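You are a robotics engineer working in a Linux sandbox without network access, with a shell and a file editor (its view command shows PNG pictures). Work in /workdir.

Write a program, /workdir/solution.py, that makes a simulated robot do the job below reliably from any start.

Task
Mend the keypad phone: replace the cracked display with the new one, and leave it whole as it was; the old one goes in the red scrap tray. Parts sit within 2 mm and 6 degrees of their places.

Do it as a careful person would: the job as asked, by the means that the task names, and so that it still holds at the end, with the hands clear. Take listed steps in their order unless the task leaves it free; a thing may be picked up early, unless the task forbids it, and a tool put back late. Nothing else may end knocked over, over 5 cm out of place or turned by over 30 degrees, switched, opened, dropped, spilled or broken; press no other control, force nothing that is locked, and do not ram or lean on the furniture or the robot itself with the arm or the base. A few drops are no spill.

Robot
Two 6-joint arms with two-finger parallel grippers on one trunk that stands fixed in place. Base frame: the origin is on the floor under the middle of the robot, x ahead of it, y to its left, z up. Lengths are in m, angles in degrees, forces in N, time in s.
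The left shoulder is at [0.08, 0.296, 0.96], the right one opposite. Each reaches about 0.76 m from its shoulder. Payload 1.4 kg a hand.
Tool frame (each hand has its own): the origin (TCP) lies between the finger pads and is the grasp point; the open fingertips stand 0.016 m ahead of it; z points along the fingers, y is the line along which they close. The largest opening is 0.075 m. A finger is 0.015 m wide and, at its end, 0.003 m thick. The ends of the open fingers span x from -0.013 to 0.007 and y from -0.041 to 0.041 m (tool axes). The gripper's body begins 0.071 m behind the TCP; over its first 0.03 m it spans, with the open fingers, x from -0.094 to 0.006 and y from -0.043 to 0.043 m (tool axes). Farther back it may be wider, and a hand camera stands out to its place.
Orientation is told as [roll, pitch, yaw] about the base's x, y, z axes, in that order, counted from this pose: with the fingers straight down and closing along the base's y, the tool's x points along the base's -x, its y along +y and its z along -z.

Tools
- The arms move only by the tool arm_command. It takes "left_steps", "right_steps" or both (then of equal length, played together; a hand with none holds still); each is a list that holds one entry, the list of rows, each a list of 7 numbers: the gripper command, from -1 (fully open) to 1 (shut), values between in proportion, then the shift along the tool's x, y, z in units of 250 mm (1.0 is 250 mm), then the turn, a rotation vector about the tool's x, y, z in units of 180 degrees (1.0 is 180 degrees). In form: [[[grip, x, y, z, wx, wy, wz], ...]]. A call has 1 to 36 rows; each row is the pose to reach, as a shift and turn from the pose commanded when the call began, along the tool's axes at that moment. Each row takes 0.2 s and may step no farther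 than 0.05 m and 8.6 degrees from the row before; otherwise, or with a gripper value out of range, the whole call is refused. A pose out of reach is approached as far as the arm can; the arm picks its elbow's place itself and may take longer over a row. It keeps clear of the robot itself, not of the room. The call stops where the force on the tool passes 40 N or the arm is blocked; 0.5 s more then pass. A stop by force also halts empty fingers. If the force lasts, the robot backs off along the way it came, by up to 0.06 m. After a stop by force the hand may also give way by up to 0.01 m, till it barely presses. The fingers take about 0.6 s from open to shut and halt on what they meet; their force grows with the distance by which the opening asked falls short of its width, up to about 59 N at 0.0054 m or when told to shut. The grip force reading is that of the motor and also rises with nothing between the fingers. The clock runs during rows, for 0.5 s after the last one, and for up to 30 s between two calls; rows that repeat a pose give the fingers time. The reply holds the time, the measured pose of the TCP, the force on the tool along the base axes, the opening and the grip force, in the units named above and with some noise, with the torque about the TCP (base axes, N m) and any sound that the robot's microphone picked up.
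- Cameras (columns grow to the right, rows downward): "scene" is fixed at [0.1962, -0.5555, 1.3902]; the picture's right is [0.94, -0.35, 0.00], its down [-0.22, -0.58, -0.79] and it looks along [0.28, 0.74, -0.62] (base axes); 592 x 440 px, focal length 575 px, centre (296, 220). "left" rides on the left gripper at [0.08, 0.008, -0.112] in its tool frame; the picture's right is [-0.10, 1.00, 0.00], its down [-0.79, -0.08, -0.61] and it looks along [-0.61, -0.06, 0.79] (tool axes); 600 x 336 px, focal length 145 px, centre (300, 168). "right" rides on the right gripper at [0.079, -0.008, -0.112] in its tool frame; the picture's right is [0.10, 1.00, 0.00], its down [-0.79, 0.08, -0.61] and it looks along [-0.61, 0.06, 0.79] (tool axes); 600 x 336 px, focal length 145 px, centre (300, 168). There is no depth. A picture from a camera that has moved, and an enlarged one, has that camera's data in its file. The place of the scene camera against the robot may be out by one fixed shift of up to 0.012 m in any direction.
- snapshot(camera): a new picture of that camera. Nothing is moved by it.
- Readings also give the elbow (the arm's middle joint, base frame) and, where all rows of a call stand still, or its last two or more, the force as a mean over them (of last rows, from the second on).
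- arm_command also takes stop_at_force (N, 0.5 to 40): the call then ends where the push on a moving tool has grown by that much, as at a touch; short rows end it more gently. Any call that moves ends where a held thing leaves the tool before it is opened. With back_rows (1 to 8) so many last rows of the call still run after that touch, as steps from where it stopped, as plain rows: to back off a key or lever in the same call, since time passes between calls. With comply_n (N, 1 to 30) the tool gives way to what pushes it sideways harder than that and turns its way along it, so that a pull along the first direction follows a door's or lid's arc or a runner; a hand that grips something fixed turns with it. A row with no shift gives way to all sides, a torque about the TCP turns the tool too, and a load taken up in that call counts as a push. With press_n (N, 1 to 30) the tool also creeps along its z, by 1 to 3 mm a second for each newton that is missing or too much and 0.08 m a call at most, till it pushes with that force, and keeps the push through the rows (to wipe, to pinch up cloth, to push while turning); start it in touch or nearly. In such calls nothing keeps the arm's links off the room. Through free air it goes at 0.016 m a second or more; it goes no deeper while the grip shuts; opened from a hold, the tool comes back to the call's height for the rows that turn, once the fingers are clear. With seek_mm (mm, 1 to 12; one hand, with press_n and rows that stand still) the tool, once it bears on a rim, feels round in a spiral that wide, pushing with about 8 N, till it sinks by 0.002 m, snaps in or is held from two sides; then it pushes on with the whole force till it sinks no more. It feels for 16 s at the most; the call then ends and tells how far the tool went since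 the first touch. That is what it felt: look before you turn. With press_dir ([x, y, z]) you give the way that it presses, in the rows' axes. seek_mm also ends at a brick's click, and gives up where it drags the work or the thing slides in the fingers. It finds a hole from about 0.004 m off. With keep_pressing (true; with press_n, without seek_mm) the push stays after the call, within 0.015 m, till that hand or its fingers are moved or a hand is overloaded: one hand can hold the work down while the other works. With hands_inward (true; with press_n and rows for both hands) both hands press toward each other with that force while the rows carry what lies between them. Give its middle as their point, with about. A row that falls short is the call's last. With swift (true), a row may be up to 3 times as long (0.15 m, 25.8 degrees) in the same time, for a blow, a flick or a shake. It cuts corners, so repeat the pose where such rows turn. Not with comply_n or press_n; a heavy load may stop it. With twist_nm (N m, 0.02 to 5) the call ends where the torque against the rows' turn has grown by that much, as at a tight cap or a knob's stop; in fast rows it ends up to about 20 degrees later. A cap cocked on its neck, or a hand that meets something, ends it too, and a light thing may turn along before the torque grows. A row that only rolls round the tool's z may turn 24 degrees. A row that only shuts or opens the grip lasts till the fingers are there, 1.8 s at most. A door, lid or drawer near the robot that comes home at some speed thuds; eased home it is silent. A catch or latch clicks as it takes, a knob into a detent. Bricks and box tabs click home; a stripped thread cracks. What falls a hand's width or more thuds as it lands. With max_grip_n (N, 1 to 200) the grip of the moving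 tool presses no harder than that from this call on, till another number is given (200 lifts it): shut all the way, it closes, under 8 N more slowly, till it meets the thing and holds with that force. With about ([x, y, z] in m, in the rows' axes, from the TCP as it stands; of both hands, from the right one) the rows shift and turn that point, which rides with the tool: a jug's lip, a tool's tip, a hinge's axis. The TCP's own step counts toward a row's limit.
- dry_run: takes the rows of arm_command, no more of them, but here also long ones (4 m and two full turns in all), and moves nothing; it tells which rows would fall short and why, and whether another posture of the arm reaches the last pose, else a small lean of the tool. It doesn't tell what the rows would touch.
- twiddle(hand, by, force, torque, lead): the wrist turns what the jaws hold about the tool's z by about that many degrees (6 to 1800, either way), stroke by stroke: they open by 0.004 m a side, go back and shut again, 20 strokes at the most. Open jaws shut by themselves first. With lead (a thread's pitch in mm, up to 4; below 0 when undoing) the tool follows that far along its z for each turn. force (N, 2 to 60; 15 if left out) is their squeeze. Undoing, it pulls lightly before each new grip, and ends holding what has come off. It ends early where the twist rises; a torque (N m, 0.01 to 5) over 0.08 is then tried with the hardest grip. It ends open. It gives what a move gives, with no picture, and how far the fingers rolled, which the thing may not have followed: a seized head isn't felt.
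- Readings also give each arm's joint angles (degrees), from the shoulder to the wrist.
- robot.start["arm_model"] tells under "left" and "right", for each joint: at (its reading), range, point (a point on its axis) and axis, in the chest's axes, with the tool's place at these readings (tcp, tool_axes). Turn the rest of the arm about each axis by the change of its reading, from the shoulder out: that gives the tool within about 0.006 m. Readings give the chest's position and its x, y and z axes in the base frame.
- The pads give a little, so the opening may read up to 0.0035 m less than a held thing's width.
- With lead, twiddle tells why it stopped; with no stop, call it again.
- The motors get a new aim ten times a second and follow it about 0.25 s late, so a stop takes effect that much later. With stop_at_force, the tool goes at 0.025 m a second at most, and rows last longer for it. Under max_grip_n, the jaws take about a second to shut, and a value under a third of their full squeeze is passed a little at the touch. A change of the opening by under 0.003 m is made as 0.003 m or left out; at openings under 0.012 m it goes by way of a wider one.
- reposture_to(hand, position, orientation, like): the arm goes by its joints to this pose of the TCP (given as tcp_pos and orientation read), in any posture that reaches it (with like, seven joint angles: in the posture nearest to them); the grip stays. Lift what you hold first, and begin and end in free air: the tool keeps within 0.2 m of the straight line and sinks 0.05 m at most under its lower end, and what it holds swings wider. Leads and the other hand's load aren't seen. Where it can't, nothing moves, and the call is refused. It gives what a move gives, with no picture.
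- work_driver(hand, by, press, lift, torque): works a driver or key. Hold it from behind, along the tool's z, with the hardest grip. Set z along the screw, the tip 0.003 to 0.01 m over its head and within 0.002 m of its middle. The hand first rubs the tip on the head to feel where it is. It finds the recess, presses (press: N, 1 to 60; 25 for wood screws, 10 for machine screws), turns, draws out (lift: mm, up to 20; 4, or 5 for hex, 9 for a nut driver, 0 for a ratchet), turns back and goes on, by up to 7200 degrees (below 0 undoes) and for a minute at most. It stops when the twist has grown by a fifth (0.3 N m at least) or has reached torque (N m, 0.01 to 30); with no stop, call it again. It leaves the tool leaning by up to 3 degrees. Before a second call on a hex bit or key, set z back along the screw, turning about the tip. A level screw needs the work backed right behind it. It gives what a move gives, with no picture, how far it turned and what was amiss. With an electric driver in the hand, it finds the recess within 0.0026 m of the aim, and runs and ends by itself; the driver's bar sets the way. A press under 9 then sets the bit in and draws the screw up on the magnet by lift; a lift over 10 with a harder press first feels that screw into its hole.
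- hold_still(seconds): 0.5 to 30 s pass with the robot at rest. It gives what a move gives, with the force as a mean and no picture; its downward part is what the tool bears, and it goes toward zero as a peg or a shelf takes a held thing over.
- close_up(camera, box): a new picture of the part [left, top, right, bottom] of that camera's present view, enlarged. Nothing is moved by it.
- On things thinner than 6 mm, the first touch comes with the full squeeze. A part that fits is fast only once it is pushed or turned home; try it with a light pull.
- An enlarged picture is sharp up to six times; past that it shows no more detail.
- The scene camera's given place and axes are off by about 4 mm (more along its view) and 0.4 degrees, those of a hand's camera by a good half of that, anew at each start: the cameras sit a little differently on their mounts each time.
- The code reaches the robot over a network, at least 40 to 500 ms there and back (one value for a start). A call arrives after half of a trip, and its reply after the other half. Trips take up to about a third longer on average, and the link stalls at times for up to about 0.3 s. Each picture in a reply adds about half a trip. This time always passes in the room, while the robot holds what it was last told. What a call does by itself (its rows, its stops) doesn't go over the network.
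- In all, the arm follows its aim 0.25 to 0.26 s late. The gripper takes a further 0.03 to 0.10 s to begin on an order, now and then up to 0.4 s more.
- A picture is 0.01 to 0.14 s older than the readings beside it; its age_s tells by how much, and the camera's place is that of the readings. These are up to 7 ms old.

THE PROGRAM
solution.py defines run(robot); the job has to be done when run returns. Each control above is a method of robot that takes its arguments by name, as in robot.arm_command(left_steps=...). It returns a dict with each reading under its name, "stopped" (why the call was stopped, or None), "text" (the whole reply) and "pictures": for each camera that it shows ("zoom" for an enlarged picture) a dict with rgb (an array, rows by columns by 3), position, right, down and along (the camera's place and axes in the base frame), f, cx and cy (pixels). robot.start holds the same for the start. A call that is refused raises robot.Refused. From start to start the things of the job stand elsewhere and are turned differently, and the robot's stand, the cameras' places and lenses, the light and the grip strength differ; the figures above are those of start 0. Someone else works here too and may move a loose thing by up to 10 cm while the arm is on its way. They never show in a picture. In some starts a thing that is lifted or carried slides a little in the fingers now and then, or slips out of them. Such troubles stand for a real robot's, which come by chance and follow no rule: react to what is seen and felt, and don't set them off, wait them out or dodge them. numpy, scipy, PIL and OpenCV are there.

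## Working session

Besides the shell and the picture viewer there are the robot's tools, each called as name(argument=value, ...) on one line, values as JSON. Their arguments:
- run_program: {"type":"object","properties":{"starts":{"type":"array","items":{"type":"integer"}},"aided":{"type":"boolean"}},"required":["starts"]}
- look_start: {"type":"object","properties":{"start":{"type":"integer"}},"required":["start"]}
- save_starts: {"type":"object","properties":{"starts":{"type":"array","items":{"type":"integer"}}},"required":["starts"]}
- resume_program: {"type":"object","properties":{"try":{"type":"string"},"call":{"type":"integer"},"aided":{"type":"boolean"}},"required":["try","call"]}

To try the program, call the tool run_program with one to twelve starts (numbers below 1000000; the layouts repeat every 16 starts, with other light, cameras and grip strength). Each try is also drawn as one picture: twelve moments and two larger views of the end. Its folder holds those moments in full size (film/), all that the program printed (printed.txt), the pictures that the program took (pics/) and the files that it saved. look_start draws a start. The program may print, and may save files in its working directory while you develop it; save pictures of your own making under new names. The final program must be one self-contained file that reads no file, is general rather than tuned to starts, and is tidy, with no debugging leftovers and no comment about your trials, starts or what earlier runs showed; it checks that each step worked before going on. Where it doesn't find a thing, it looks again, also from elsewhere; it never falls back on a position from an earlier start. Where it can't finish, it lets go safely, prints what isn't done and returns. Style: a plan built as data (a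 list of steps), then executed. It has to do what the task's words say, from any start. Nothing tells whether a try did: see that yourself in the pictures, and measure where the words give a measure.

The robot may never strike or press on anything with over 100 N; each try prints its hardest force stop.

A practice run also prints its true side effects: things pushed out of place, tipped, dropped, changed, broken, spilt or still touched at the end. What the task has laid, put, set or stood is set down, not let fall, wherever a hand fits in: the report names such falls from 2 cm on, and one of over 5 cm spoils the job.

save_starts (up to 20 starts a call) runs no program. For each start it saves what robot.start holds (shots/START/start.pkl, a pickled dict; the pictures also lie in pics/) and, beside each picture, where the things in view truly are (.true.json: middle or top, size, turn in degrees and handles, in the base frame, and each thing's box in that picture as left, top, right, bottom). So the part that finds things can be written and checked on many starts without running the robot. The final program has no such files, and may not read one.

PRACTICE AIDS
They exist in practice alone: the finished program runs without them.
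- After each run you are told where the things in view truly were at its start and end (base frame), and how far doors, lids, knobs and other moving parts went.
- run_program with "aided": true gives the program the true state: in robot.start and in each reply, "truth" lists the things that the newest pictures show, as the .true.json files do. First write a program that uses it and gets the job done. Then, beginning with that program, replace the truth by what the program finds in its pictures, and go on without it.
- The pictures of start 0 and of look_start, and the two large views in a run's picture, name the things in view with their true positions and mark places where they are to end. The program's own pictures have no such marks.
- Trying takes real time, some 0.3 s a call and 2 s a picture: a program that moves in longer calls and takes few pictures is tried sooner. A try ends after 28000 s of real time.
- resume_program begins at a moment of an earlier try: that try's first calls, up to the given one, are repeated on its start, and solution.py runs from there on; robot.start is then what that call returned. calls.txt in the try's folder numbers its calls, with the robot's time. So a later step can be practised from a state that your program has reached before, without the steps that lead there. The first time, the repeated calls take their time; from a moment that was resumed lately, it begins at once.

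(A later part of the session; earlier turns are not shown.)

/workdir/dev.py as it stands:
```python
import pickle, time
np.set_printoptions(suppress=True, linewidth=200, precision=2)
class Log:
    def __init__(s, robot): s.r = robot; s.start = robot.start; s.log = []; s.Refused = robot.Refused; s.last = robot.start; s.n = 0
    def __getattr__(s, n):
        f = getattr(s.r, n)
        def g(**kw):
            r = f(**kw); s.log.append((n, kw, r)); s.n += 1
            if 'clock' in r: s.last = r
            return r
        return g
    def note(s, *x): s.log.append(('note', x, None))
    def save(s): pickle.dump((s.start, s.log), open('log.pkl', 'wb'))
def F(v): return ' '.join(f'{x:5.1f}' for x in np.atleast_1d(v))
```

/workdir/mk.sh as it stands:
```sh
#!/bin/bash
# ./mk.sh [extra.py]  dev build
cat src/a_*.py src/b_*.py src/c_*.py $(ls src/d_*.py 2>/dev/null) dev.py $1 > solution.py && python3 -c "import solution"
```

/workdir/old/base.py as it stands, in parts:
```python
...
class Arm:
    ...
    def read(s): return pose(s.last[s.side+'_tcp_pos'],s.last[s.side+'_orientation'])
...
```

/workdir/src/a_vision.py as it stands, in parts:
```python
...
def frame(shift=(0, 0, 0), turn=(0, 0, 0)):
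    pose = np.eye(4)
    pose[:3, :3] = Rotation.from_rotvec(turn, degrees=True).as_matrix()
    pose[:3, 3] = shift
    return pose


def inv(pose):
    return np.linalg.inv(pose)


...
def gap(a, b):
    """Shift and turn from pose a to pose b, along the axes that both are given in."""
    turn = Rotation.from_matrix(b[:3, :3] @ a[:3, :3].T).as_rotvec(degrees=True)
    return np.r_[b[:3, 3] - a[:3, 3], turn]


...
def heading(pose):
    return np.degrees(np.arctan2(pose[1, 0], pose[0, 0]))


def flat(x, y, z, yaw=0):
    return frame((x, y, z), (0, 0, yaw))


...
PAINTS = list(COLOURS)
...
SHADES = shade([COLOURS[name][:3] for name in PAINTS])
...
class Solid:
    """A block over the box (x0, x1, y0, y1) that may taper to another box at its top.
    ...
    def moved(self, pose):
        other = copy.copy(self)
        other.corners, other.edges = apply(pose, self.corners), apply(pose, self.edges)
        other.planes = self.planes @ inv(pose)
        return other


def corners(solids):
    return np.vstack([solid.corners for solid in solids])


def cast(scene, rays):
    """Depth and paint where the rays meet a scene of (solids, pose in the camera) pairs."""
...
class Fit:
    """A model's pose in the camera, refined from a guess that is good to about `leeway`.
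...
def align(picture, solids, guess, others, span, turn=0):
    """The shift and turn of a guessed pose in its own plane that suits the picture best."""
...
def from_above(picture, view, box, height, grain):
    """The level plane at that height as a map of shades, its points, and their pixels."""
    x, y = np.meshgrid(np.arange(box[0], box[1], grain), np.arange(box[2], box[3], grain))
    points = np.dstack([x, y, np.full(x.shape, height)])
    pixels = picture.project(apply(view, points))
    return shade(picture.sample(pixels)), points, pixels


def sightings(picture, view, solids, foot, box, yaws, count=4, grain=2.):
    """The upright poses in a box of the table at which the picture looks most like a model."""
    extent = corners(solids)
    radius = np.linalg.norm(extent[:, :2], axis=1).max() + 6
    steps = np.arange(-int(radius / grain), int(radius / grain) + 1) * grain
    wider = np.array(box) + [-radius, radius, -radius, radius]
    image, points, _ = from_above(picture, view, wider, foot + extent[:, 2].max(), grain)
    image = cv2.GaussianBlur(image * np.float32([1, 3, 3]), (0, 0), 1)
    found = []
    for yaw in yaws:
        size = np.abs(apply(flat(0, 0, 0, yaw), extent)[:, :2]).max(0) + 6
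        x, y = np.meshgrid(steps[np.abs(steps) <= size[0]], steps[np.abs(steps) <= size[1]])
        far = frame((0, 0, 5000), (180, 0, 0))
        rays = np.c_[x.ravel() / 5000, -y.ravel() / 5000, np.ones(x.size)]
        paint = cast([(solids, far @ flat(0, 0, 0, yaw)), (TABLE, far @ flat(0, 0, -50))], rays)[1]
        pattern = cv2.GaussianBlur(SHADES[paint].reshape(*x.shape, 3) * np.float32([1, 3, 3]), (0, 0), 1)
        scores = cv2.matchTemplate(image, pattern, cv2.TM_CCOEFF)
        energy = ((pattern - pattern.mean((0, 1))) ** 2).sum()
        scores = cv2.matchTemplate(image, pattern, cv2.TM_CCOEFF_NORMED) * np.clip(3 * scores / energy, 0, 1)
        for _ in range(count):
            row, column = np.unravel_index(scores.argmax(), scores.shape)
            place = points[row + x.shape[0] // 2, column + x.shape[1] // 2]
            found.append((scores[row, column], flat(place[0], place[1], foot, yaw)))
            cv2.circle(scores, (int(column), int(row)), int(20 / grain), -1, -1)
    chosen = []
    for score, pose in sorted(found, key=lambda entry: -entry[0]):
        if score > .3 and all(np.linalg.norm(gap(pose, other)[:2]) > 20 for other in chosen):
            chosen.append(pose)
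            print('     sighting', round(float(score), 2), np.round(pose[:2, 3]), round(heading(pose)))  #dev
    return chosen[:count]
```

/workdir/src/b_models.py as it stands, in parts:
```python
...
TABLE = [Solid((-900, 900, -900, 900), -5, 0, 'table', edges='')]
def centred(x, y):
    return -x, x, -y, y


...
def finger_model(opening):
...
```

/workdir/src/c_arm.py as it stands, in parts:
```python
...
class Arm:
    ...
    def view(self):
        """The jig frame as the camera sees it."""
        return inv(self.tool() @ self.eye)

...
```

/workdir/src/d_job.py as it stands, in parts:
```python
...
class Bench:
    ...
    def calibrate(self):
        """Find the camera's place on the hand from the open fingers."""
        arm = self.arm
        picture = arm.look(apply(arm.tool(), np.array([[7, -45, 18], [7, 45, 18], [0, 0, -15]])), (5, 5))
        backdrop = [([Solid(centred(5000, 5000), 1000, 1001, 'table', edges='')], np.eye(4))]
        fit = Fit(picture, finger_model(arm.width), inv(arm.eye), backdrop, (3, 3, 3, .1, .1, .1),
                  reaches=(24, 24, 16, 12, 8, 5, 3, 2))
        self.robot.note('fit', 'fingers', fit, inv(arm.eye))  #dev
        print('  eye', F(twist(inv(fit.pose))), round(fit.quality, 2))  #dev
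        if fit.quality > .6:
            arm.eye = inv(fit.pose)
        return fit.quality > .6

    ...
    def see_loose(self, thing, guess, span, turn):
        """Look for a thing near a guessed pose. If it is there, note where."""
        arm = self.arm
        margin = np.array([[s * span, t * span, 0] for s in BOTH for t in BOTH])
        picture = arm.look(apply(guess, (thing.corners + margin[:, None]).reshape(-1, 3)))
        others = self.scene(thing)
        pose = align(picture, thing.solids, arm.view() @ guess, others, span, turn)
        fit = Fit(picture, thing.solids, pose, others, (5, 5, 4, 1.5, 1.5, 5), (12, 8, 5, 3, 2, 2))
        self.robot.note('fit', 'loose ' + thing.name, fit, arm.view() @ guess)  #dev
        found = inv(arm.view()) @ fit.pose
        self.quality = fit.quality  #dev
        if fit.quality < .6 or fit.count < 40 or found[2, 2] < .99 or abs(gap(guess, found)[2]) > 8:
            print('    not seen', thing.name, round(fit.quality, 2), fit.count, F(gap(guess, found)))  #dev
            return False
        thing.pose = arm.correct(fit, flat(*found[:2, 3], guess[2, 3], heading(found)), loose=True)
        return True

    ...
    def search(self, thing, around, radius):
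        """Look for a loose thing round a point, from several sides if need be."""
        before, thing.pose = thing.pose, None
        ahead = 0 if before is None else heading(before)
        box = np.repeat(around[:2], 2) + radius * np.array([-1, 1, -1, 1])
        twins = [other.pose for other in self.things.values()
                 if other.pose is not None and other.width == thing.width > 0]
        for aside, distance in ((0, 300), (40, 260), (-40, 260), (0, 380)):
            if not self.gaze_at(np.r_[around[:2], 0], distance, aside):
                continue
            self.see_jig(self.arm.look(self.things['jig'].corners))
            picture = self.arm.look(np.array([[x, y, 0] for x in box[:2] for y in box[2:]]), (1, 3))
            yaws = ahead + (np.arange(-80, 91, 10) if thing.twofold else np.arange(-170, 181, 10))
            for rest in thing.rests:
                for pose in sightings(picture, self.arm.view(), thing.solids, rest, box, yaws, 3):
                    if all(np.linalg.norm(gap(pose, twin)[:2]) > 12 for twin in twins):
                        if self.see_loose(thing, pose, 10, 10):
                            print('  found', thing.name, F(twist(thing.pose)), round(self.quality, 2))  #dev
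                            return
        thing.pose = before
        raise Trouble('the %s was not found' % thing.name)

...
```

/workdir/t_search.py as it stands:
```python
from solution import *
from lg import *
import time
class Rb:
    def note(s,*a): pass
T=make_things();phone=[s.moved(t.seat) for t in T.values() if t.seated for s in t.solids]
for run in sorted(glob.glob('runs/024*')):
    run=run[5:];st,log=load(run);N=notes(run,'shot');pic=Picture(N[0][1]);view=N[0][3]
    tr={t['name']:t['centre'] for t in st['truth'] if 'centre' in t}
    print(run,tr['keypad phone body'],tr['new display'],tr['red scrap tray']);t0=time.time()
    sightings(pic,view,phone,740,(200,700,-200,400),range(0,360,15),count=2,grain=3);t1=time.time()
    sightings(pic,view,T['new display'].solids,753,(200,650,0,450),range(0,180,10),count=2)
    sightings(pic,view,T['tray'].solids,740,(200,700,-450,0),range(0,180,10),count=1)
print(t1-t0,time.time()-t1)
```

View /workdir/m.png

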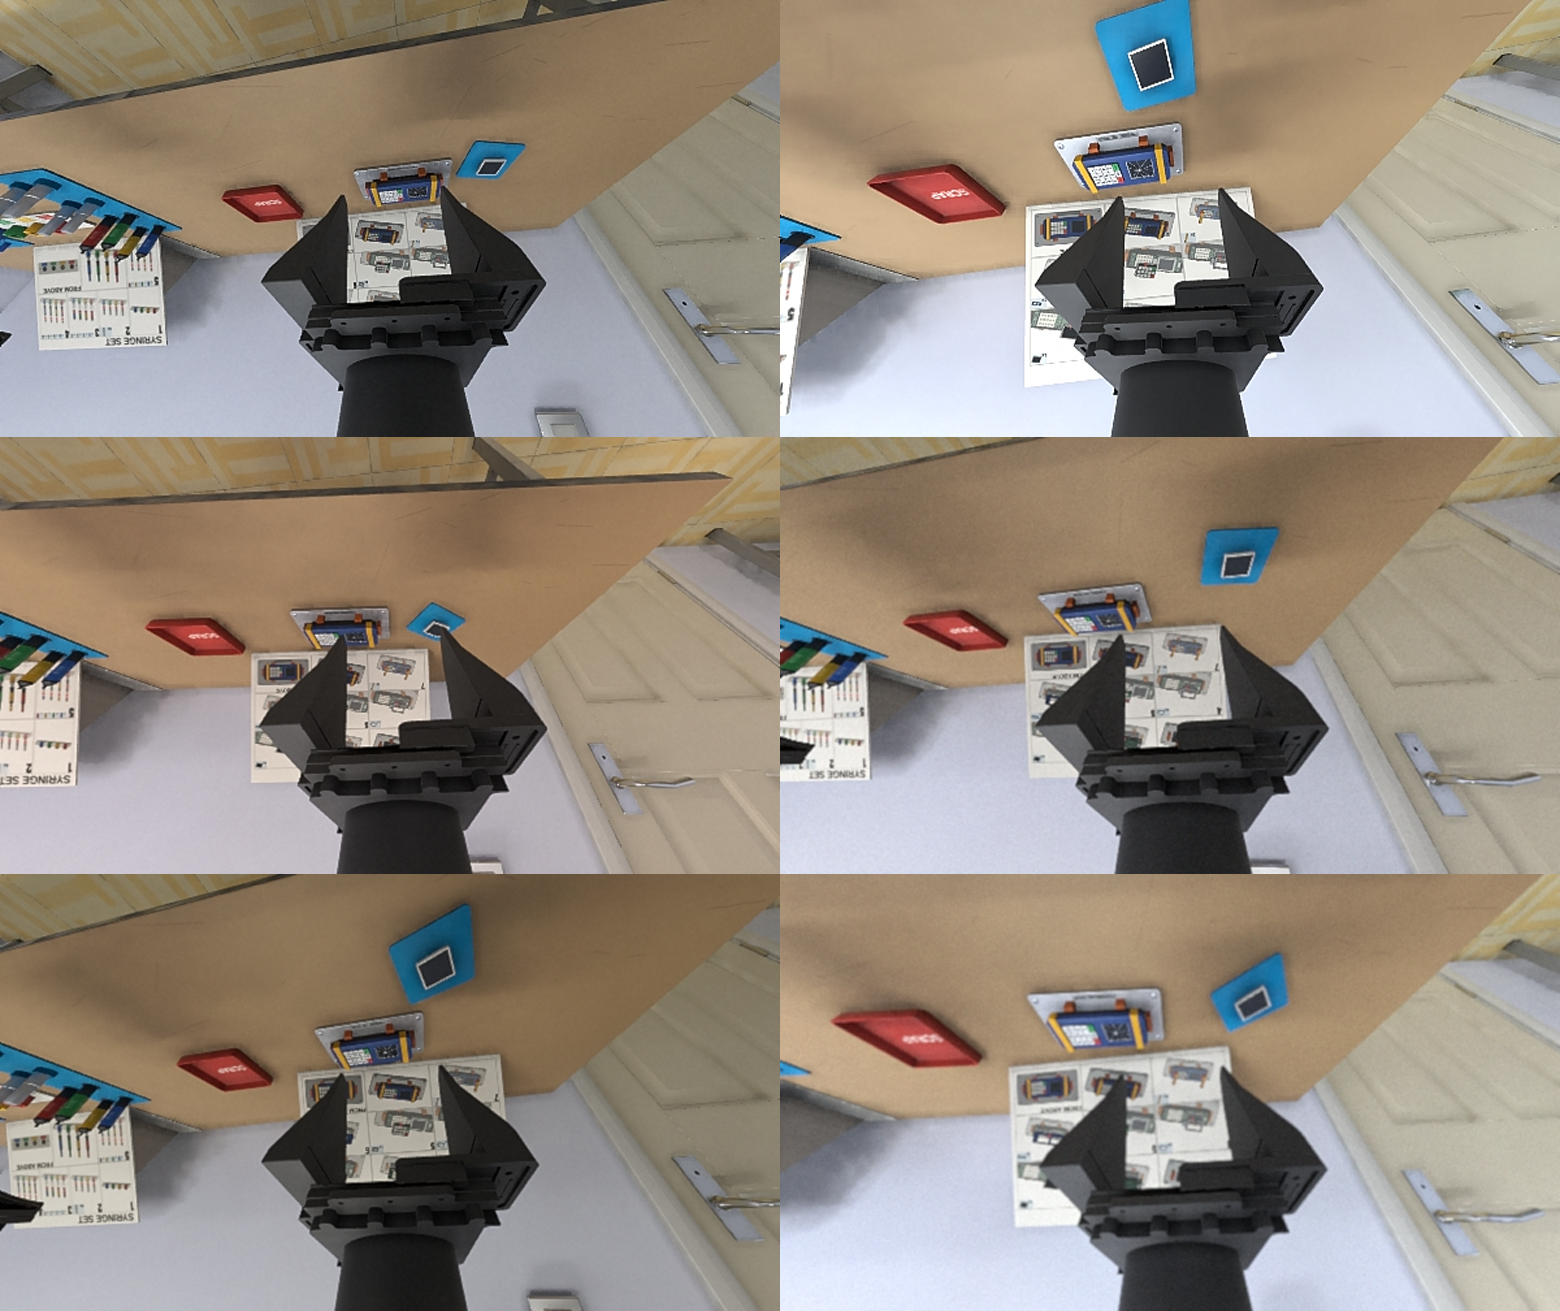

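View /workdir/m2.png

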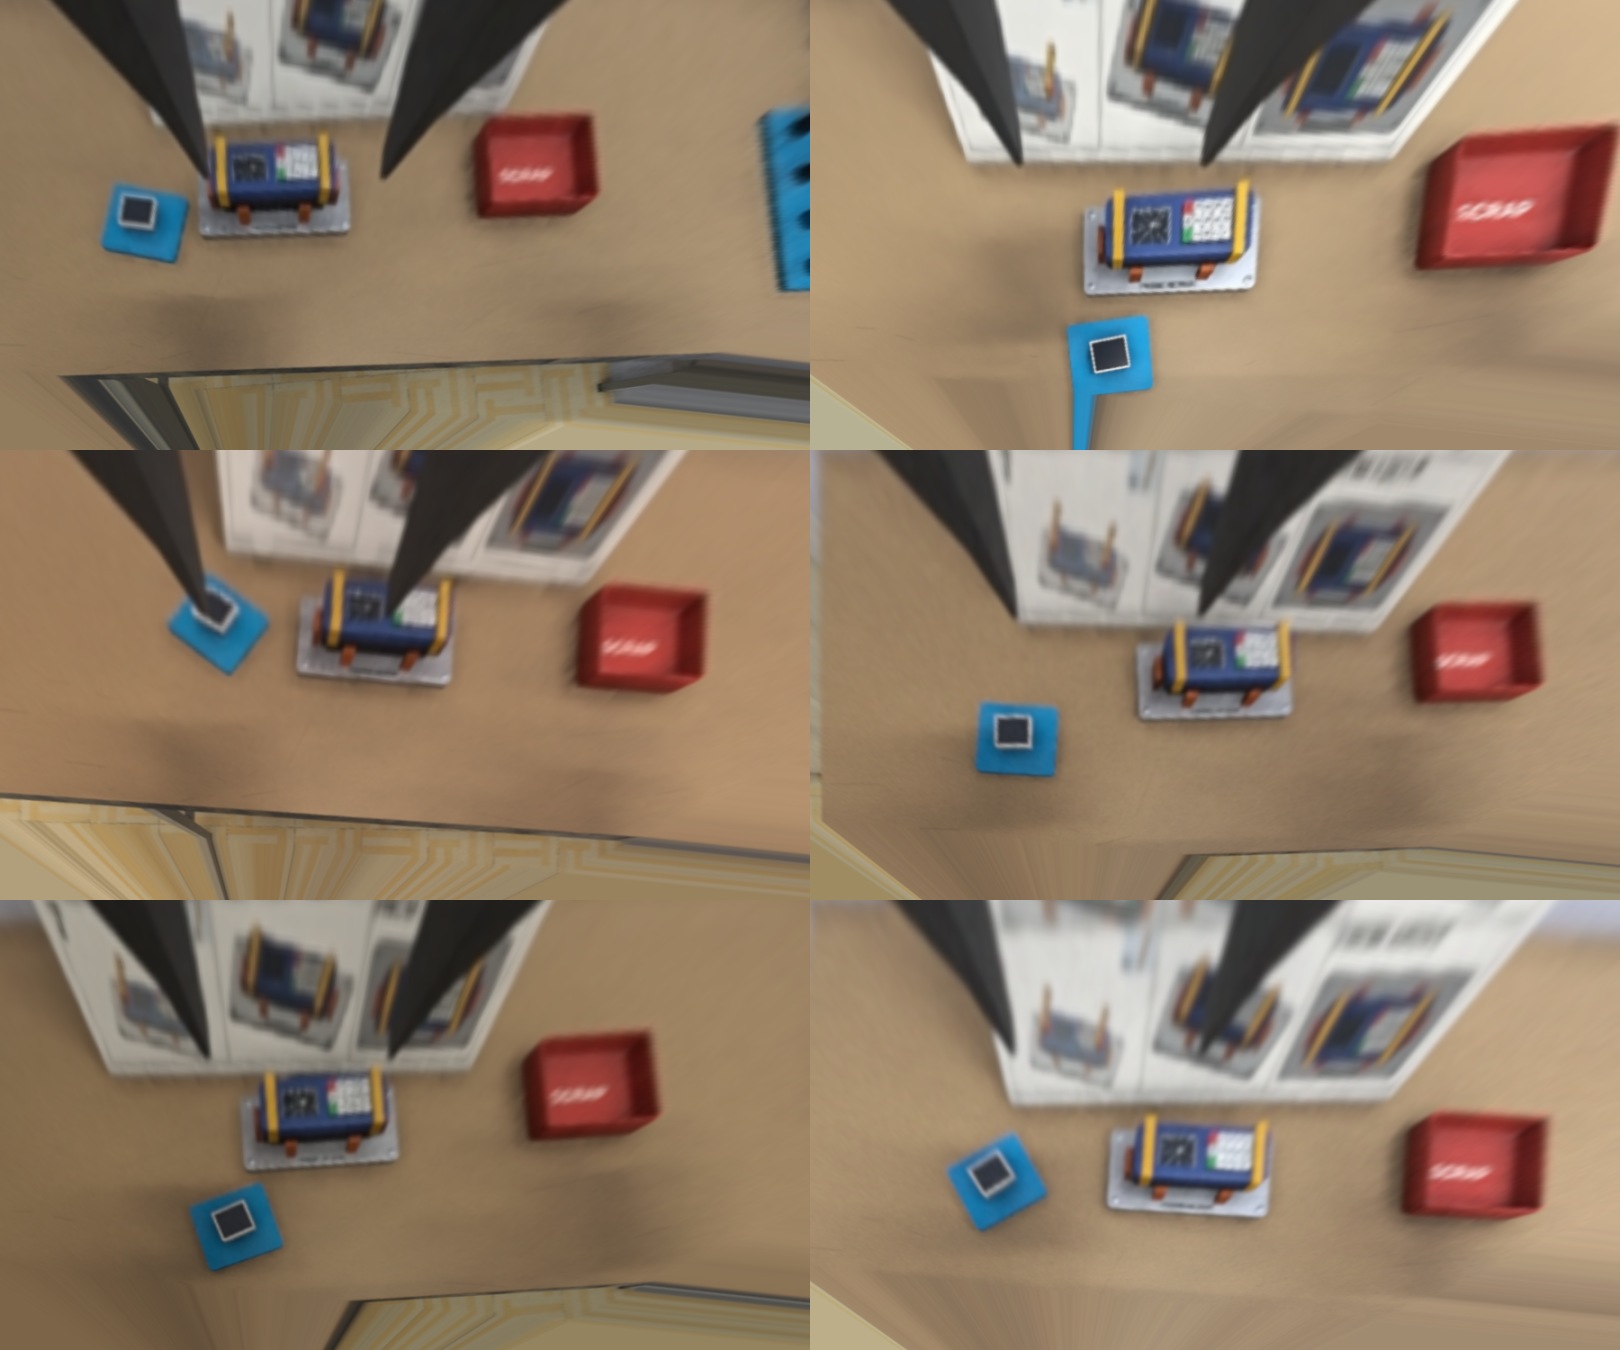

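```bash
cd /workdir && python3 - <<'E'
import re
s=open('src/a_vision.py').read()
a=s.index('def sightings(')
s=s[:a]+'''def sightings(picture, view, solids, foot, box, yaws, count=4, grain=2.):
    """The upright poses in a box of the table at which the picture looks most like a model."""
    extent = corners(solids)
    top, radius = extent[:, 2].max(), np.linalg.norm(extent[:, :2], axis=1).max() + 6
    slant = inv(view)[:3, 3] - [np.mean(box[:2]), np.mean(box[2:]), foot]
    shear = np.eye(4)
    shear[:2, 2:] = np.outer(slant[:2] / slant[2], [-1, top])
    steps = np.arange(-int(radius / grain), int(radius / grain) + 1) * grain
    wider = np.array(box) + [-radius, radius, -radius, radius]
    image, points, _ = from_above(picture, view, wider, foot + top, grain)
    image = cv2.GaussianBlur(image * np.float32([1, 3, 3]), (0, 0), 1)
    found, far = [], frame((0, 0, 5000), (180, 0, 0))
    for yaw in yaws:
        seen = [solid.moved(shear @ flat(0, 0, 0, yaw)) for solid in solids]
        size = np.abs(corners(seen)[:, :2]).max(0) + 4
        x, y = np.meshgrid(steps[np.abs(steps) <= size[0]], steps[np.abs(steps) <= size[1]])
        rays = np.c_[x.ravel() / 5000, -y.ravel() / 5000, np.ones(x.size)]
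        paint = cast([(seen + TABLE, far)], rays)[1].reshape(x.shape)
        pattern = cv2.GaussianBlur(SHADES[paint] * np.float32([1, 3, 3]), (0, 0), 1)
        strength = cv2.matchTemplate(image, pattern, cv2.TM_CCOEFF)
        strength /= ((pattern - pattern.mean((0, 1))) ** 2).sum()
        scores = cv2.matchTemplate(image, pattern, cv2.TM_CCOEFF_NORMED) * np.clip(2 * strength, 0, 1)
        for _ in range(count):
            row, column = np.unravel_index(scores.argmax(), scores.shape)
            place = points[row + x.shape[0] // 2, column + x.shape[1] // 2]
            found.append((scores[row, column], flat(place[0], place[1], foot, yaw)))
            cv2.circle(scores, (int(column), int(row)), int(radius / grain / 2), -1, -1)
    chosen = []
    for score, pose in sorted(found, key=lambda entry: -entry[0]):
        apart = all(np.linalg.norm(gap(pose, other)[:2]) > radius / 2 for other in chosen)
        if score > .3 and apart and len(chosen) < count:
            chosen.append(pose)
            print('     sighting', round(float(score), 2), np.round(pose[:2, 3]), round(heading(pose)))  #dev
    return chosen
'''
open('src/a_vision.py','w').write(s)
E
./mk.sh && python3 t_search.py
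```

```text
024_start16 [0.5, 0.135, 0.766] [0.478, 0.289, 0.755] [0.52, -0.165, 0.751]
     sighting 0.43 [434. 274.] 75
     sighting 0.34 [482. 145.] -90
     sighting 0.52 [429. 309.] 70
     sighting 0.5 [455. 257.] 170
     sighting 0.79 [ 510. -144.] 100
024_start17 [0.4, 0.085, 0.766] [0.291, 0.145, 0.755] [0.42, -0.215, 0.751]
     sighting 0.67 [425.  55.] -90
     sighting 0.41 [302. 124.] 90
     sighting 0.56 [461.  81.] 90
     sighting 0.5 [415.  81.] 80
     sighting 0.83 [ 482. -358.] 0
024_start20 [0.5, 0.035, 0.766] [0.509, 0.215, 0.755] [0.52, -0.265, 0.751]
     sighting 0.41 [488.  31.] -90
     sighting 0.36 [479. 196.] 60
     sighting 0.49 [493. 237.] 40
     sighting 0.48 [491.  51.] 70
     sighting 0.81 [ 486. -258.] 80
024_start21 [0.45, -0.015, 0.766] [0.389, 0.213, 0.755] [0.47, -0.315, 0.751]
     sighting 0.49 [368. 211.] 75
     sighting 0.32 [449.  -2.] -90
     sighting 0.51 [353. 243.] 60
     sighting 0.51 [391. 189.] 10
     sighting 0.8 [ 472. -282.] 100
024_start24 [0.45, 0.085, 0.766] [0.344, 0.187, 0.755] [0.47, -0.215, 0.751]
     sighting 0.4 [449.  94.] -90
     sighting 0.38 [329. 187.] 105
     sighting 0.49 [591. 141.] 40
     sighting 0.48 [359. 163.] 40
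     sighting 0.85 [ 490. -204.] 100
024_start25 [0.4, 0.035, 0.766] [0.38, 0.249, 0.755] [0.42, -0.265, 0.751]
     sighting 0.57 [401.  28.] -90
     sighting 0.43 [374. 232.] 105
     sighting 0.54 [431.  49.] 90
     sighting 0.5 [393.  51.] 80
     sighting 0.86 [ 404. -282.] 90
024_start27 [0.45, 0.035, 0.766] [0.344, 0.187, 0.755] [0.47, -0.265, 0.751]
     sighting 0.52 [476.  13.] -90
     sighting 0.46 [347. 169.] 90
     sighting 0.51 [369. 137.] 20
     sighting 0.5 [471.  33.] 80
     sighting 0.86 [ 538. -390.] 0
024_start28 [0.55, 0.135, 0.766] [0.538, 0.374, 0.755] [0.57, -0.165, 0.751]
     sighting 0.41 [491. 340.] 90
     sighting 0.55 [493. 383.] 70
     sighting 0.5 [523. 333.] 10
     sighting 0.73 [ 528. -146.] 30
024_start29 [0.45, -0.065, 0.766] [0.406, 0.118, 0.755] [0.47, -0.365, 0.751]
     sighting 0.45 [413. 106.] 75
     sighting 0.37 [491. -98.] -90
     sighting 0.5 [397. 127.] 60
     sighting 0.48 [443.  67.] 20
024_start31 [0.45, -0.015, 0.766] [0.344, 0.105, 0.755] [0.47, -0.315, 0.751]
     sighting 0.53 [473. -32.] -90
     sighting 0.43 [350.  97.] 75
     sighting 0.47 [341. 127.] 40
     sighting 0.44 [467.  -9.] 0
     sighting 0.88 [ 512. -374.] 90
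0.6323034763336182 0.8468461036682129
```

run_program(starts=[2], aided=true)

```text
start 2: the program crashed; ended at 33 s after 53 calls; force stops 0; side effects: none; picture: runs/025_start2/film.png
truly, at the start (base frame, m): new display middle [0.278, 0.222, 0.755], turned -68.0 degrees; keypad middle [0.4, 0.06, 0.775], turned -90.0 degrees; keypad phone body middle [0.4, 0.085, 0.766], turned -90.0 degrees; blue front cover middle [0.4, 0.085, 0.774], turned -90.0 degrees; yellow guard middle [0.4, 0.138, 0.773], turned -90.0 degrees; yellow guard middle [0.4, 0.032, 0.773], turned -90.0 degrees; cracked display middle [0.4, 0.109, 0.771], turned -90.0 degrees; red scrap tray inside top [0.42, -0.215, 0.744], turned -90.0 degrees; display rest board middle [0.278, 0.222, 0.746], turned -72.0 degrees; red scrap tray middle [0.42, -0.215, 0.751], turned -90.0 degrees; phone repair leaflet middle [0.578, 0.081, 0.873], turned -87.0 degrees
truly, at the end (base frame, m): new display middle [0.278, 0.222, 0.755], turned -68.0 degrees; keypad middle [0.4, 0.06, 0.775], turned -90.0 degrees; keypad phone body middle [0.4, 0.085, 0.766], turned -90.0 degrees; steel retainer middle [0.4, 0.105, 0.772], turned -90.0 degrees; blue front cover middle [0.4, 0.085, 0.774], turned -90.0 degrees; yellow guard middle [0.4, 0.138, 0.773], turned -90.0 degrees; yellow guard middle [0.4, 0.032, 0.773], turned -90.0 degrees; cracked display middle [0.4, 0.109, 0.771], turned -90.0 degrees; red scrap tray inside top [0.42, -0.215, 0.744], turned -90.0 degrees; aluminium plunger middle [0.296, -0.541, 0.781], turned -90.0 degrees; display rest board middle [0.278, 0.222, 0.746], turned -72.0 degrees; aluminium plunger middle [0.352, -0.541, 0.781], turned -90.0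 degrees; green cartridge middle [0.408, -0.541, 0.789], turned -90.0 degrees; aluminium plunger middle [0.296, -0.593, 0.781], turned -90.0 degrees; red scrap tray middle [0.42, -0.215, 0.751], turned -90.0 degrees; aluminium plunger middle [0.352, -0.593, 0.781], turned -90.0 degrees
1.] -60
     sighting 0.48 [-115.  -91.] -20
     sighting 0.48 [-167. -107.] 40
    not seen new display 0.26 65  -1.6  -2.1   0.1   0.1  -0.1 -12.0
    not seen new display 0.08 15  -7.3   3.5  -0.0  -0.0  -0.0   9.9
    not seen new display 0.0 18  -3.1  -1.9  -5.7  -0.2  -0.7 -12.6
     sighting 0.51 [-159. -151.] -60
     sighting 0.48 [-117.  -91.] -20
     sighting 0.48 [-167. -105.] 40
    not seen new display 0.25 62  -2.2  -0.8   0.3   0.1  -0.1 -12.1
    not seen new display 0.08 15  -5.9   3.1  -0.0   0.0   0.0   9.9
    not seen new display 0.09 21  -5.0  -2.9  -0.4   0.0   0.0 -11.1
     sighting 0.51 [-19.  -7.] 0
     sighting 0.5 [-161. -147.] -60
     sighting 0.49 [-115.  -93.] -50
    not seen new display 0.29 43  -0.5  -1.7  -0.1   0.0  -0.0 -12.6
    not seen new display 0.28 40  -3.8  -1.1  -0.2   0.1   0.1 -22.0
     sighting 0.5 [-161. -147.] -60
     sighting 0.49 [-13.  -3.] -10
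     sighting 0.49 [-113.  -91.] -50
    not seen new display 0.32 47   0.0  -3.0  -0.2   0.0  -0.0 -12.5
    not seen new display 0.32 38  -3.0  -0.7  -0.2   0.1   0.1 -22.0
     sighting 0.51 [-15.  -5.] 0
     sighting 0.51 [-161. -147.] -60
     sighting 0.49 [-113.  -91.] -50
    not seen new display 0.32 48  -0.1  -2.7  -0.3  -0.0  -0.0 -12.4
    not seen new display 0.27 38  -3.7  -1.3  -0.2   0.1   0.1 -21.9
Traceback (most recent call last):
  File "solution.py", line 1167, in run
    getattr(bench, action)(*names)
    ~~~~~~~~~~~~~~~~~~~~~~^^^^^^^^
  File "solution.py", line 1123, in survey
    self.search(self.things['new display'], np.array([-170, -40]), 150)
    ~~~~~~~~~~~^^^^^^^^^^^^^^^^^^^^^^^^^^^^^^^^^^^^^^^^^^^^^^^^^^^^^^^^
  File "solution.py", line 871, in search
    raise Trouble('the %s was not found' % thing.name)
<run_path>.Trouble: the new display was not found

During handling of the above exception, another exception occurred:

Traceback (most recent call last):
  File "solution.py", line 1169, in run
    robot.save()  #dev
    ~~~~~~~~~~^^
  File "solution.py", line 1182, in save
    def save(s): pickle.dump((s.start, s.log), open('log.pkl', 'wb'))
                 ~~~~~~~~~~~^^^^^^^^^^^^^^^^^^^^^^^^^^^^^^^^^^^^^^^^^
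_pickle.PicklingError: Can't pickle <class '<run_path>.Fit'>: import of module '<run_path>' failed
```

```bash
cd /workdir && python3 - <<'E'
s=open('src/a_vision.py').read()
a=s.index('def sightings(')
s=s[:a]+'''def sightings(picture, view, solids, foot, box, yaws, ground='table', count=3, grain=2.):
    """The upright poses in a box of the table at which the picture looks most like a model."""
    def softened(shades):
        return cv2.GaussianBlur(np.float32(shades * [1, 3, 3]), (0, 0), 1)

    extent = corners(solids)
    top, radius = extent[:, 2].max(), np.linalg.norm(extent[:, :2], axis=1).max() + 6
    slant = inv(view)[:3, 3] - [np.mean(box[:2]), np.mean(box[2:]), foot]
    shear = np.eye(4)
    shear[:2, 2:] = np.outer(slant[:2] / slant[2], [-1, top])
    steps = np.arange(-int(radius / grain), int(radius / grain) + 1) * grain
    wider = np.array(box) + [-radius, radius, -radius, radius]
    image, points, _ = from_above(picture, view, wider, foot + top, grain)
    tint = image - SHADES[PAINTS.index('table')]
    bare = (np.abs(tint) < [.6, .2, .2]).all(2)
    image = softened(image - (np.median(tint[bare], axis=0) if bare.mean() > .1 else 0))
    found, far = [], frame((0, 0, 5000), (180, 0, 0))
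    floor = [Solid(centred(900, 900), -5, 0, ground, edges='')]
    for yaw in yaws:
        seen = [solid.moved(shear @ flat(0, 0, 0, yaw)) for solid in solids]
        size = np.abs(corners(seen)[:, :2]).max(0) + 3
        x, y = np.meshgrid(steps[np.abs(steps) <= size[0]], steps[np.abs(steps) <= size[1]])
        rays = np.c_[x.ravel() / 5000, -y.ravel() / 5000, np.ones(x.size)]
        pattern = softened(SHADES[cast([(seen + floor, far)], rays)[1].reshape(x.shape)])
        contrast = ((pattern - SHADES[PAINTS.index(ground)] * [1, 3, 3]) ** 2).sum()
        scores = 1 - cv2.matchTemplate(image, pattern, cv2.TM_SQDIFF) / contrast
        scores = np.float32(scores)
        for _ in range(count):
            row, column = np.unravel_index(scores.argmax(), scores.shape)
            place = points[row + x.shape[0] // 2, column + x.shape[1] // 2]
            found.append((scores[row, column], flat(place[0], place[1], foot, yaw)))
            cv2.circle(scores, (int(column), int(row)), int(radius / grain / 2), -1, -1)
    chosen = []
    for score, pose in sorted(found, key=lambda entry: -entry[0]):
        apart = all(np.linalg.norm(gap(pose, other)[:2]) > radius / 2 for other in chosen)
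        if score > .2 and apart and len(chosen) < count:
            chosen.append(pose)
            print('     sighting', round(float(score), 2), np.round(pose[:2, 3]), round(heading(pose)))  #dev
    return chosen
'''
open('src/a_vision.py','w').write(s)
s=open('dev.py').read()
s=s.replace("def note(s, *x): s.log.append(('note', x, None))","def note(s, *x): s.log.append(('note', tuple(dict(vars(v)) if isinstance(v, Fit) else copy.deepcopy(v) for v in x), None))")
open('dev.py','w').write(s)
s=open('t_search.py').read()
s=s.replace("range(0,180,10),count=2)","range(0,180,10),'teal',count=2)")
open('t_search.py','w').write(s)
E
./mk.sh && python3 t_search.py; head -30 runs/025_start2/printed.txt; ls runs/025_start2/pics | head -40
```

```text
024_start16 [0.5, 0.135, 0.766] [0.478, 0.289, 0.755] [0.52, -0.165, 0.751]
     sighting 0.4 [482. 142.] -90
     sighting 0.29 [638. 103.] 90
     sighting 0.85 [457. 293.] 90
     sighting 0.72 [437. 233.] 90
     sighting 0.75 [ 510. -144.] 100
024_start17 [0.4, 0.085, 0.766] [0.291, 0.145, 0.755] [0.42, -0.215, 0.751]
     sighting 0.61 [425.  55.] -90
     sighting 0.26 [605.  52.] 0
     sighting 0.93 [307. 119.] 90
     sighting 0.86 [ 488. -350.] 90
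024_start20 [0.5, 0.035, 0.766] [0.509, 0.215, 0.755] [0.52, -0.265, 0.751]
     sighting 0.46 [491.  31.] -90
     sighting 0.24 [626. 139.] 0
     sighting 0.77 [513. 213.] 90
     sighting 0.73 [467. 173.] 90
     sighting 0.78 [ 486. -256.] 90
024_start21 [0.45, -0.015, 0.766] [0.389, 0.213, 0.755] [0.47, -0.315, 0.751]
     sighting 0.46 [449.  -2.] -90
     sighting 0.27 [707. 133.] -90
     sighting 0.91 [383. 225.] 90
     sighting 0.49 [379. 209.] 170
     sighting 0.75 [ 472. -282.] 100
024_start24 [0.45, 0.085, 0.766] [0.344, 0.187, 0.755] [0.47, -0.215, 0.751]
     sighting 0.5 [449.  94.] -90
     sighting 0.27 [584. 130.] 0
     sighting 0.89 [341. 191.] 90
     sighting 0.46 [339. 175.] 80
     sighting 0.8 [ 490. -202.] 100
024_start25 [0.4, 0.035, 0.766] [0.38, 0.249, 0.755] [0.42, -0.265, 0.751]
     sighting 0.59 [401.  28.] -90
     sighting 0.27 [674. 136.] -90
     sighting 0.82 [391. 245.] 90
     sighting 0.75 [349. 211.] 90
     sighting 0.83 [ 404. -282.] 90
024_start27 [0.45, 0.035, 0.766] [0.344, 0.187, 0.755] [0.47, -0.265, 0.751]
     sighting 0.52 [476.  13.] -90
     sighting 0.28 [647.  61.] 0
     sighting 0.92 [357. 173.] 90
     sighting 0.54 [353. 157.] 170
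     sighting 0.87 [ 542. -380.] 90
024_start28 [0.55, 0.135, 0.766] [0.538, 0.374, 0.755] [0.57, -0.165, 0.751]
     sighting 0.34 [524. 136.] -90
     sighting 0.29 [ 287. -206.] 90
     sighting 0.75 [521. 369.] 90
     sighting 0.73 [473. 347.] 90
     sighting 0.69 [ 528. -146.] 30
024_start29 [0.45, -0.065, 0.766] [0.406, 0.118, 0.755] [0.47, -0.365, 0.751]
     sighting 0.37 [491. -98.] -90
     sighting 0.28 [629.  82.] 0
     sighting 0.88 [433. 105.] 90
     sighting 0.27 [413. 103.] 70
     sighting 0.7 [ 550. -450.] 90
024_start31 [0.45, -0.015, 0.766] [0.344, 0.105, 0.755] [0.47, -0.315, 0.751]
     sighting 0.54 [473. -32.] -90
     sighting 0.25 [593. 124.] 0
     sighting 0.9 [361.  99.] 90
     sighting 0.45 [353.  83.] 170
     sighting 0.89 [ 510. -372.] 90
0.4657125473022461 0.46906328201293945
survey 0 0.0 0
     sighting 0.79 [404.  76.] -90
     sighting 0.34 [290. 214.] 135
  eye  80.4   8.8 -113.9 -28.4 -31.5  91.8 0.46
  eye  77.7   7.1 -109.0 -28.4 -31.5  91.8 0.7
     sighting 0.51 [-17.  23.] 0
     sighting 0.5 [-17. -11.] 0
     sighting 0.48 [-115.  -95.] -50
    not seen new display 0.0 19  10.0  -2.0  -0.1  -0.0   0.0  -0.1
    not seen new display 0.0 0   0.0   4.2   0.0  -0.0   0.0  -0.0
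    not seen new display 0.07 13  -4.3   1.9   0.2   0.0   0.0 -12.3
     sighting 0.52 [-11.  31.] 0
     sighting 0.5 [-11.  -5.] 0
     sighting 0.49 [-113.  -93.] -50
    not seen new display 0.0 0   8.3  -2.5   0.0  -0.0   0.0  -0.0
    not seen new display 0.0 0   0.0   0.0   0.0  -0.0   0.0  -0.0
    not seen new display 0.09 16  -3.1   0.7   0.4   0.0   0.0 -13.1
     sighting 0.52 [-13.  29.] 0
     sighting 0.5 [-13.  -7.] 0
     sighting 0.49 [-113.  -93.] -50
    not seen new display 0.0 0  10.0  -2.5   0.0  -0.0   0.0  -0.0
    not seen new display 0.0 0  -7.5   8.3   0.0  -0.0   0.0  -0.0
    not seen new display 0.1 19  -3.7   0.8   0.5   0.0   0.0 -13.6
     sighting 0.52 [-19.  23.] 0
     sighting 0.5 [-19. -11.] 0
     sighting 0.47 [-115.  -95.] -50
    not seen new display 0.0 28   9.2  -2.4  -0.3  -0.0  -0.0   0.4
    not seen new display 0.0 24  10.0   3.5   0.0  -0.0   0.0  -0.3
    not seen new display 0.24 49  -2.3  -0.2  -0.5   0.1   0.1 -22.3
     sighting 0.53 [-17.  29.] 90
000_left.json
000_left.png
000_right.json
000_right.png
000_scene.json
000_scene.png
004_left.json
004_left.png
005_zoom.json
005_zoom.png
007_zoom.json
007_zoom.png
008_zoom.json
008_zoom.png
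011_zoom.json
011_zoom.png
012_zoom.json
012_zoom.png
014_zoom.json
014_zoom.png
015_zoom.json
015_zoom.png
016_zoom.json
016_zoom.png
018_zoom.json
018_zoom.png
019_zoom.json
019_zoom.png
020_zoom.json
020_zoom.png
021_zoom.json
021_zoom.png
022_zoom.json
022_zoom.png
023_zoom.json
023_zoom.png
024_zoom.json
024_zoom.png
025_zoom.json
025_zoom.png
```

```bash
cd /workdir && cat mont.py; P=runs/025_start2/pics; python3 mont.py m.png 3 1 $P/004_left.png $P/005_zoom.png $P/007_zoom.png $P/008_zoom.png $P/011_zoom.png $P/012_zoom.png $P/014_zoom.png $P/015_zoom.png $P/016_zoom.png; head -20 runs/025_start2/calls.txt | cut -c1-200
```

```text
import sys
from PIL import Image
def mont(files,out,cols=3,scale=1.0):
    ims=[Image.open(f).convert('RGB') for f in files]
    w=max(i.width for i in ims);h=max(i.height for i in ims)
    w=int(w*scale);h=int(h*scale)
    rows=(len(ims)+cols-1)//cols
    W=Image.new('RGB',(w*cols,h*rows))
    for k,i in enumerate(ims):
        W.paste(i.resize((int(i.width*scale),int(i.height*scale)),Image.LANCZOS),(w*(k%cols),h*(k//cols)))
    W.save(out)
if __name__=='__main__':
    mont(sys.argv[4:],sys.argv[1],int(sys.argv[2]),float(sys.argv[3]))
1 3.2 s arm_command
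2 5.4 s arm_command
3 5.5 s snapshot
4 6.2 s close_up
5 8.3 s arm_command
6 8.4 s close_up
7 8.6 s close_up
8 11.3 s arm_command
9 11.3 s close_up
10 11.5 s close_up
11 14.8 s arm_command
12 14.9 s close_up
13 16.1 s close_up
14 16.4 s close_up
15 16.5 s close_up
16 16.6 s close_up
17 16.9 s close_up
18 17.1 s close_up
19 17.2 s close_up
20 17.5 s close_up
```

View /workdir/m.png

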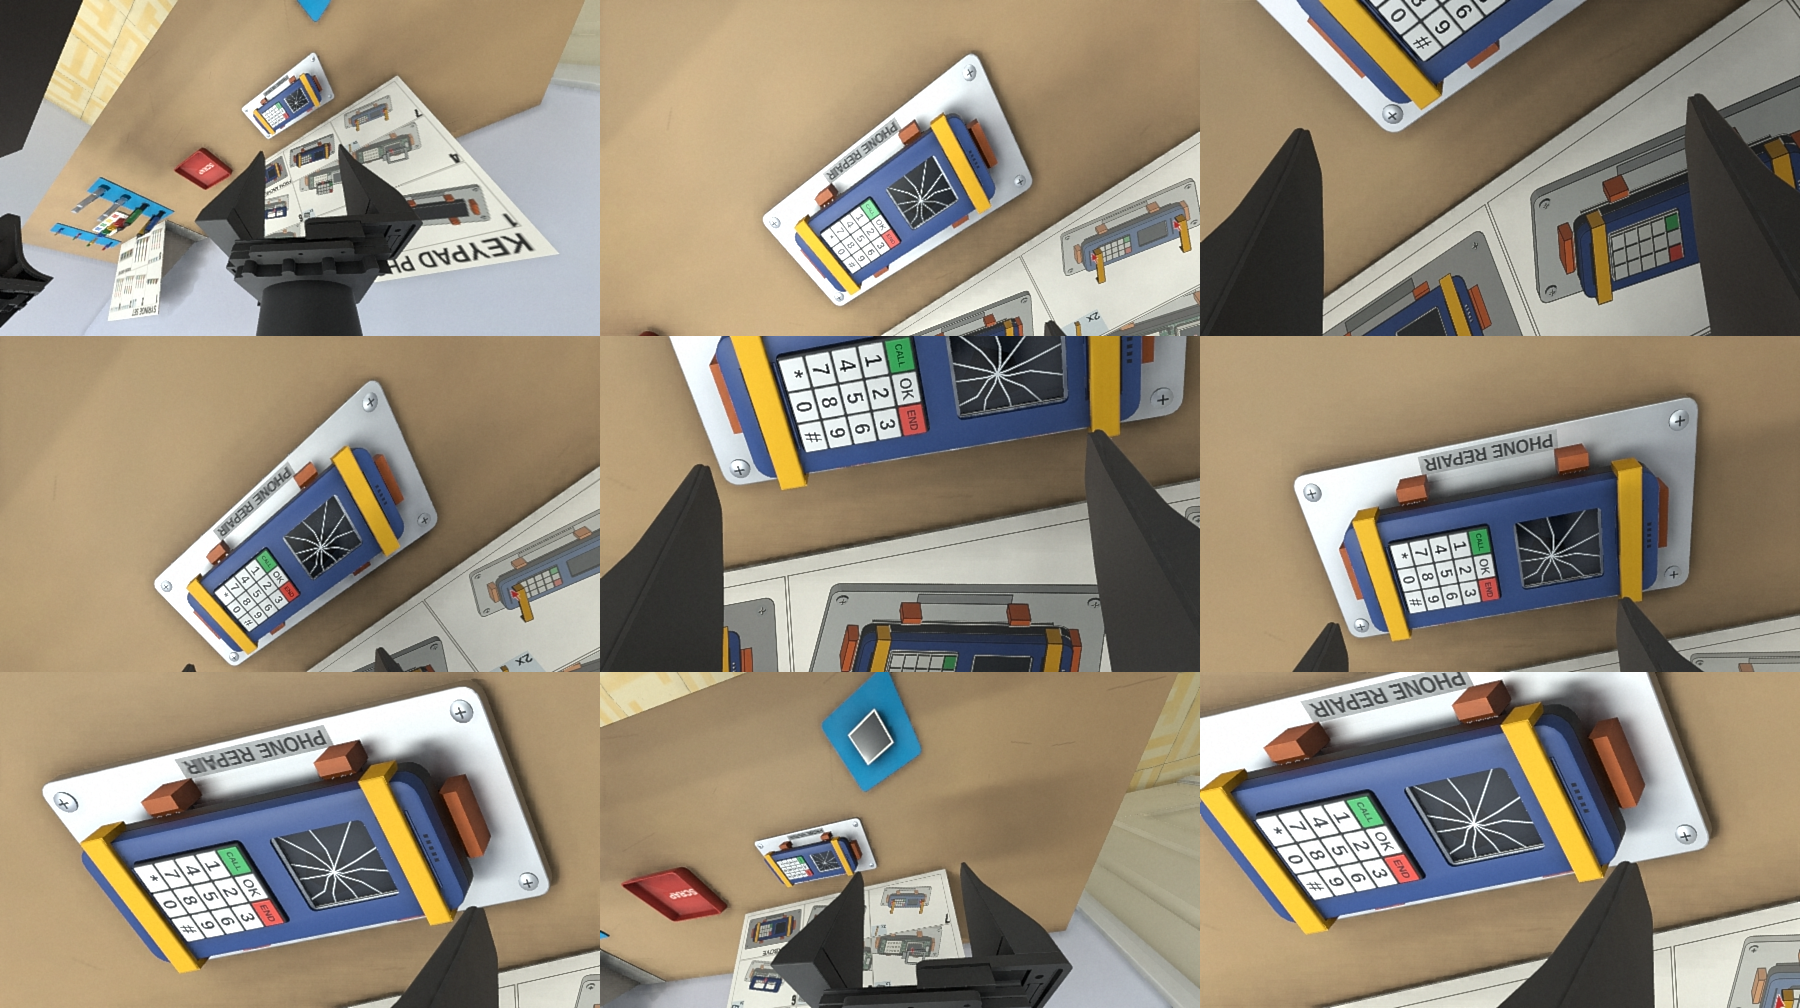

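```bash
cd /workdir && python3 - <<'E'
s=open('src/d_job.py').read()
a=s.index("        fit = Fit(picture, finger_model(arm.width), inv(arm.eye), backdrop")
b=s.index("        self.robot.note('fit', 'fingers'")
s=s[:a]+'''        fingers, ahead = finger_model(arm.width), frame((0, 0, 150))
        facing = inv(ahead) @ inv(arm.eye)
        guess = align(picture, [solid.moved(facing) for solid in fingers], ahead, backdrop, 6) @ facing
        fit = Fit(picture, fingers, guess, backdrop, (3, 3, 3, .1, .1, .1), (12, 12, 8, 5, 3, 2))
'''+s[b:]
a=s.index("        pose = align(picture, thing.solids, arm.view() @ guess, others, span, turn)")
b=s.index("        self.robot.note('fit', 'loose '")
s=s[:a]+'''        fits = []
        for yaw in np.arange(min(0, 15 - turn), max(1, turn), 30):
            pose = align(picture, thing.solids, arm.view() @ guess @ flat(0, 0, 0, yaw), others,
                         span, min(turn, 15))
            fits.append(Fit(picture, thing.solids, pose, others, (5, 5, 3, 1.5, 1.5, 5), (12, 8, 5, 3, 2, 2)))
        fit = max(fits, key=lambda fit: fit.quality * fit.count)
'''+s[b:]
a=s.index("            yaws = ahead + (np.arange(-80")
b=s.index("                            print('  found'")
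s=s[:a]+'''            turn = 90 if thing.twofold else 180
            for rest in thing.rests:
                for pose in sightings(picture, self.arm.view(), thing.solids, rest, box,
                                      range(-turn, turn, 10), 'teal' if rest else 'table'):
                    if all(np.linalg.norm(gap(pose, twin)[:2]) > 12 for twin in twins):
                        if self.see_loose(thing, flat(*pose[:3, 3], ahead), 12, turn):
'''+s[b:]
open('src/d_job.py','w').write(s)
E
./mk.sh
```

```text
(no output)
```

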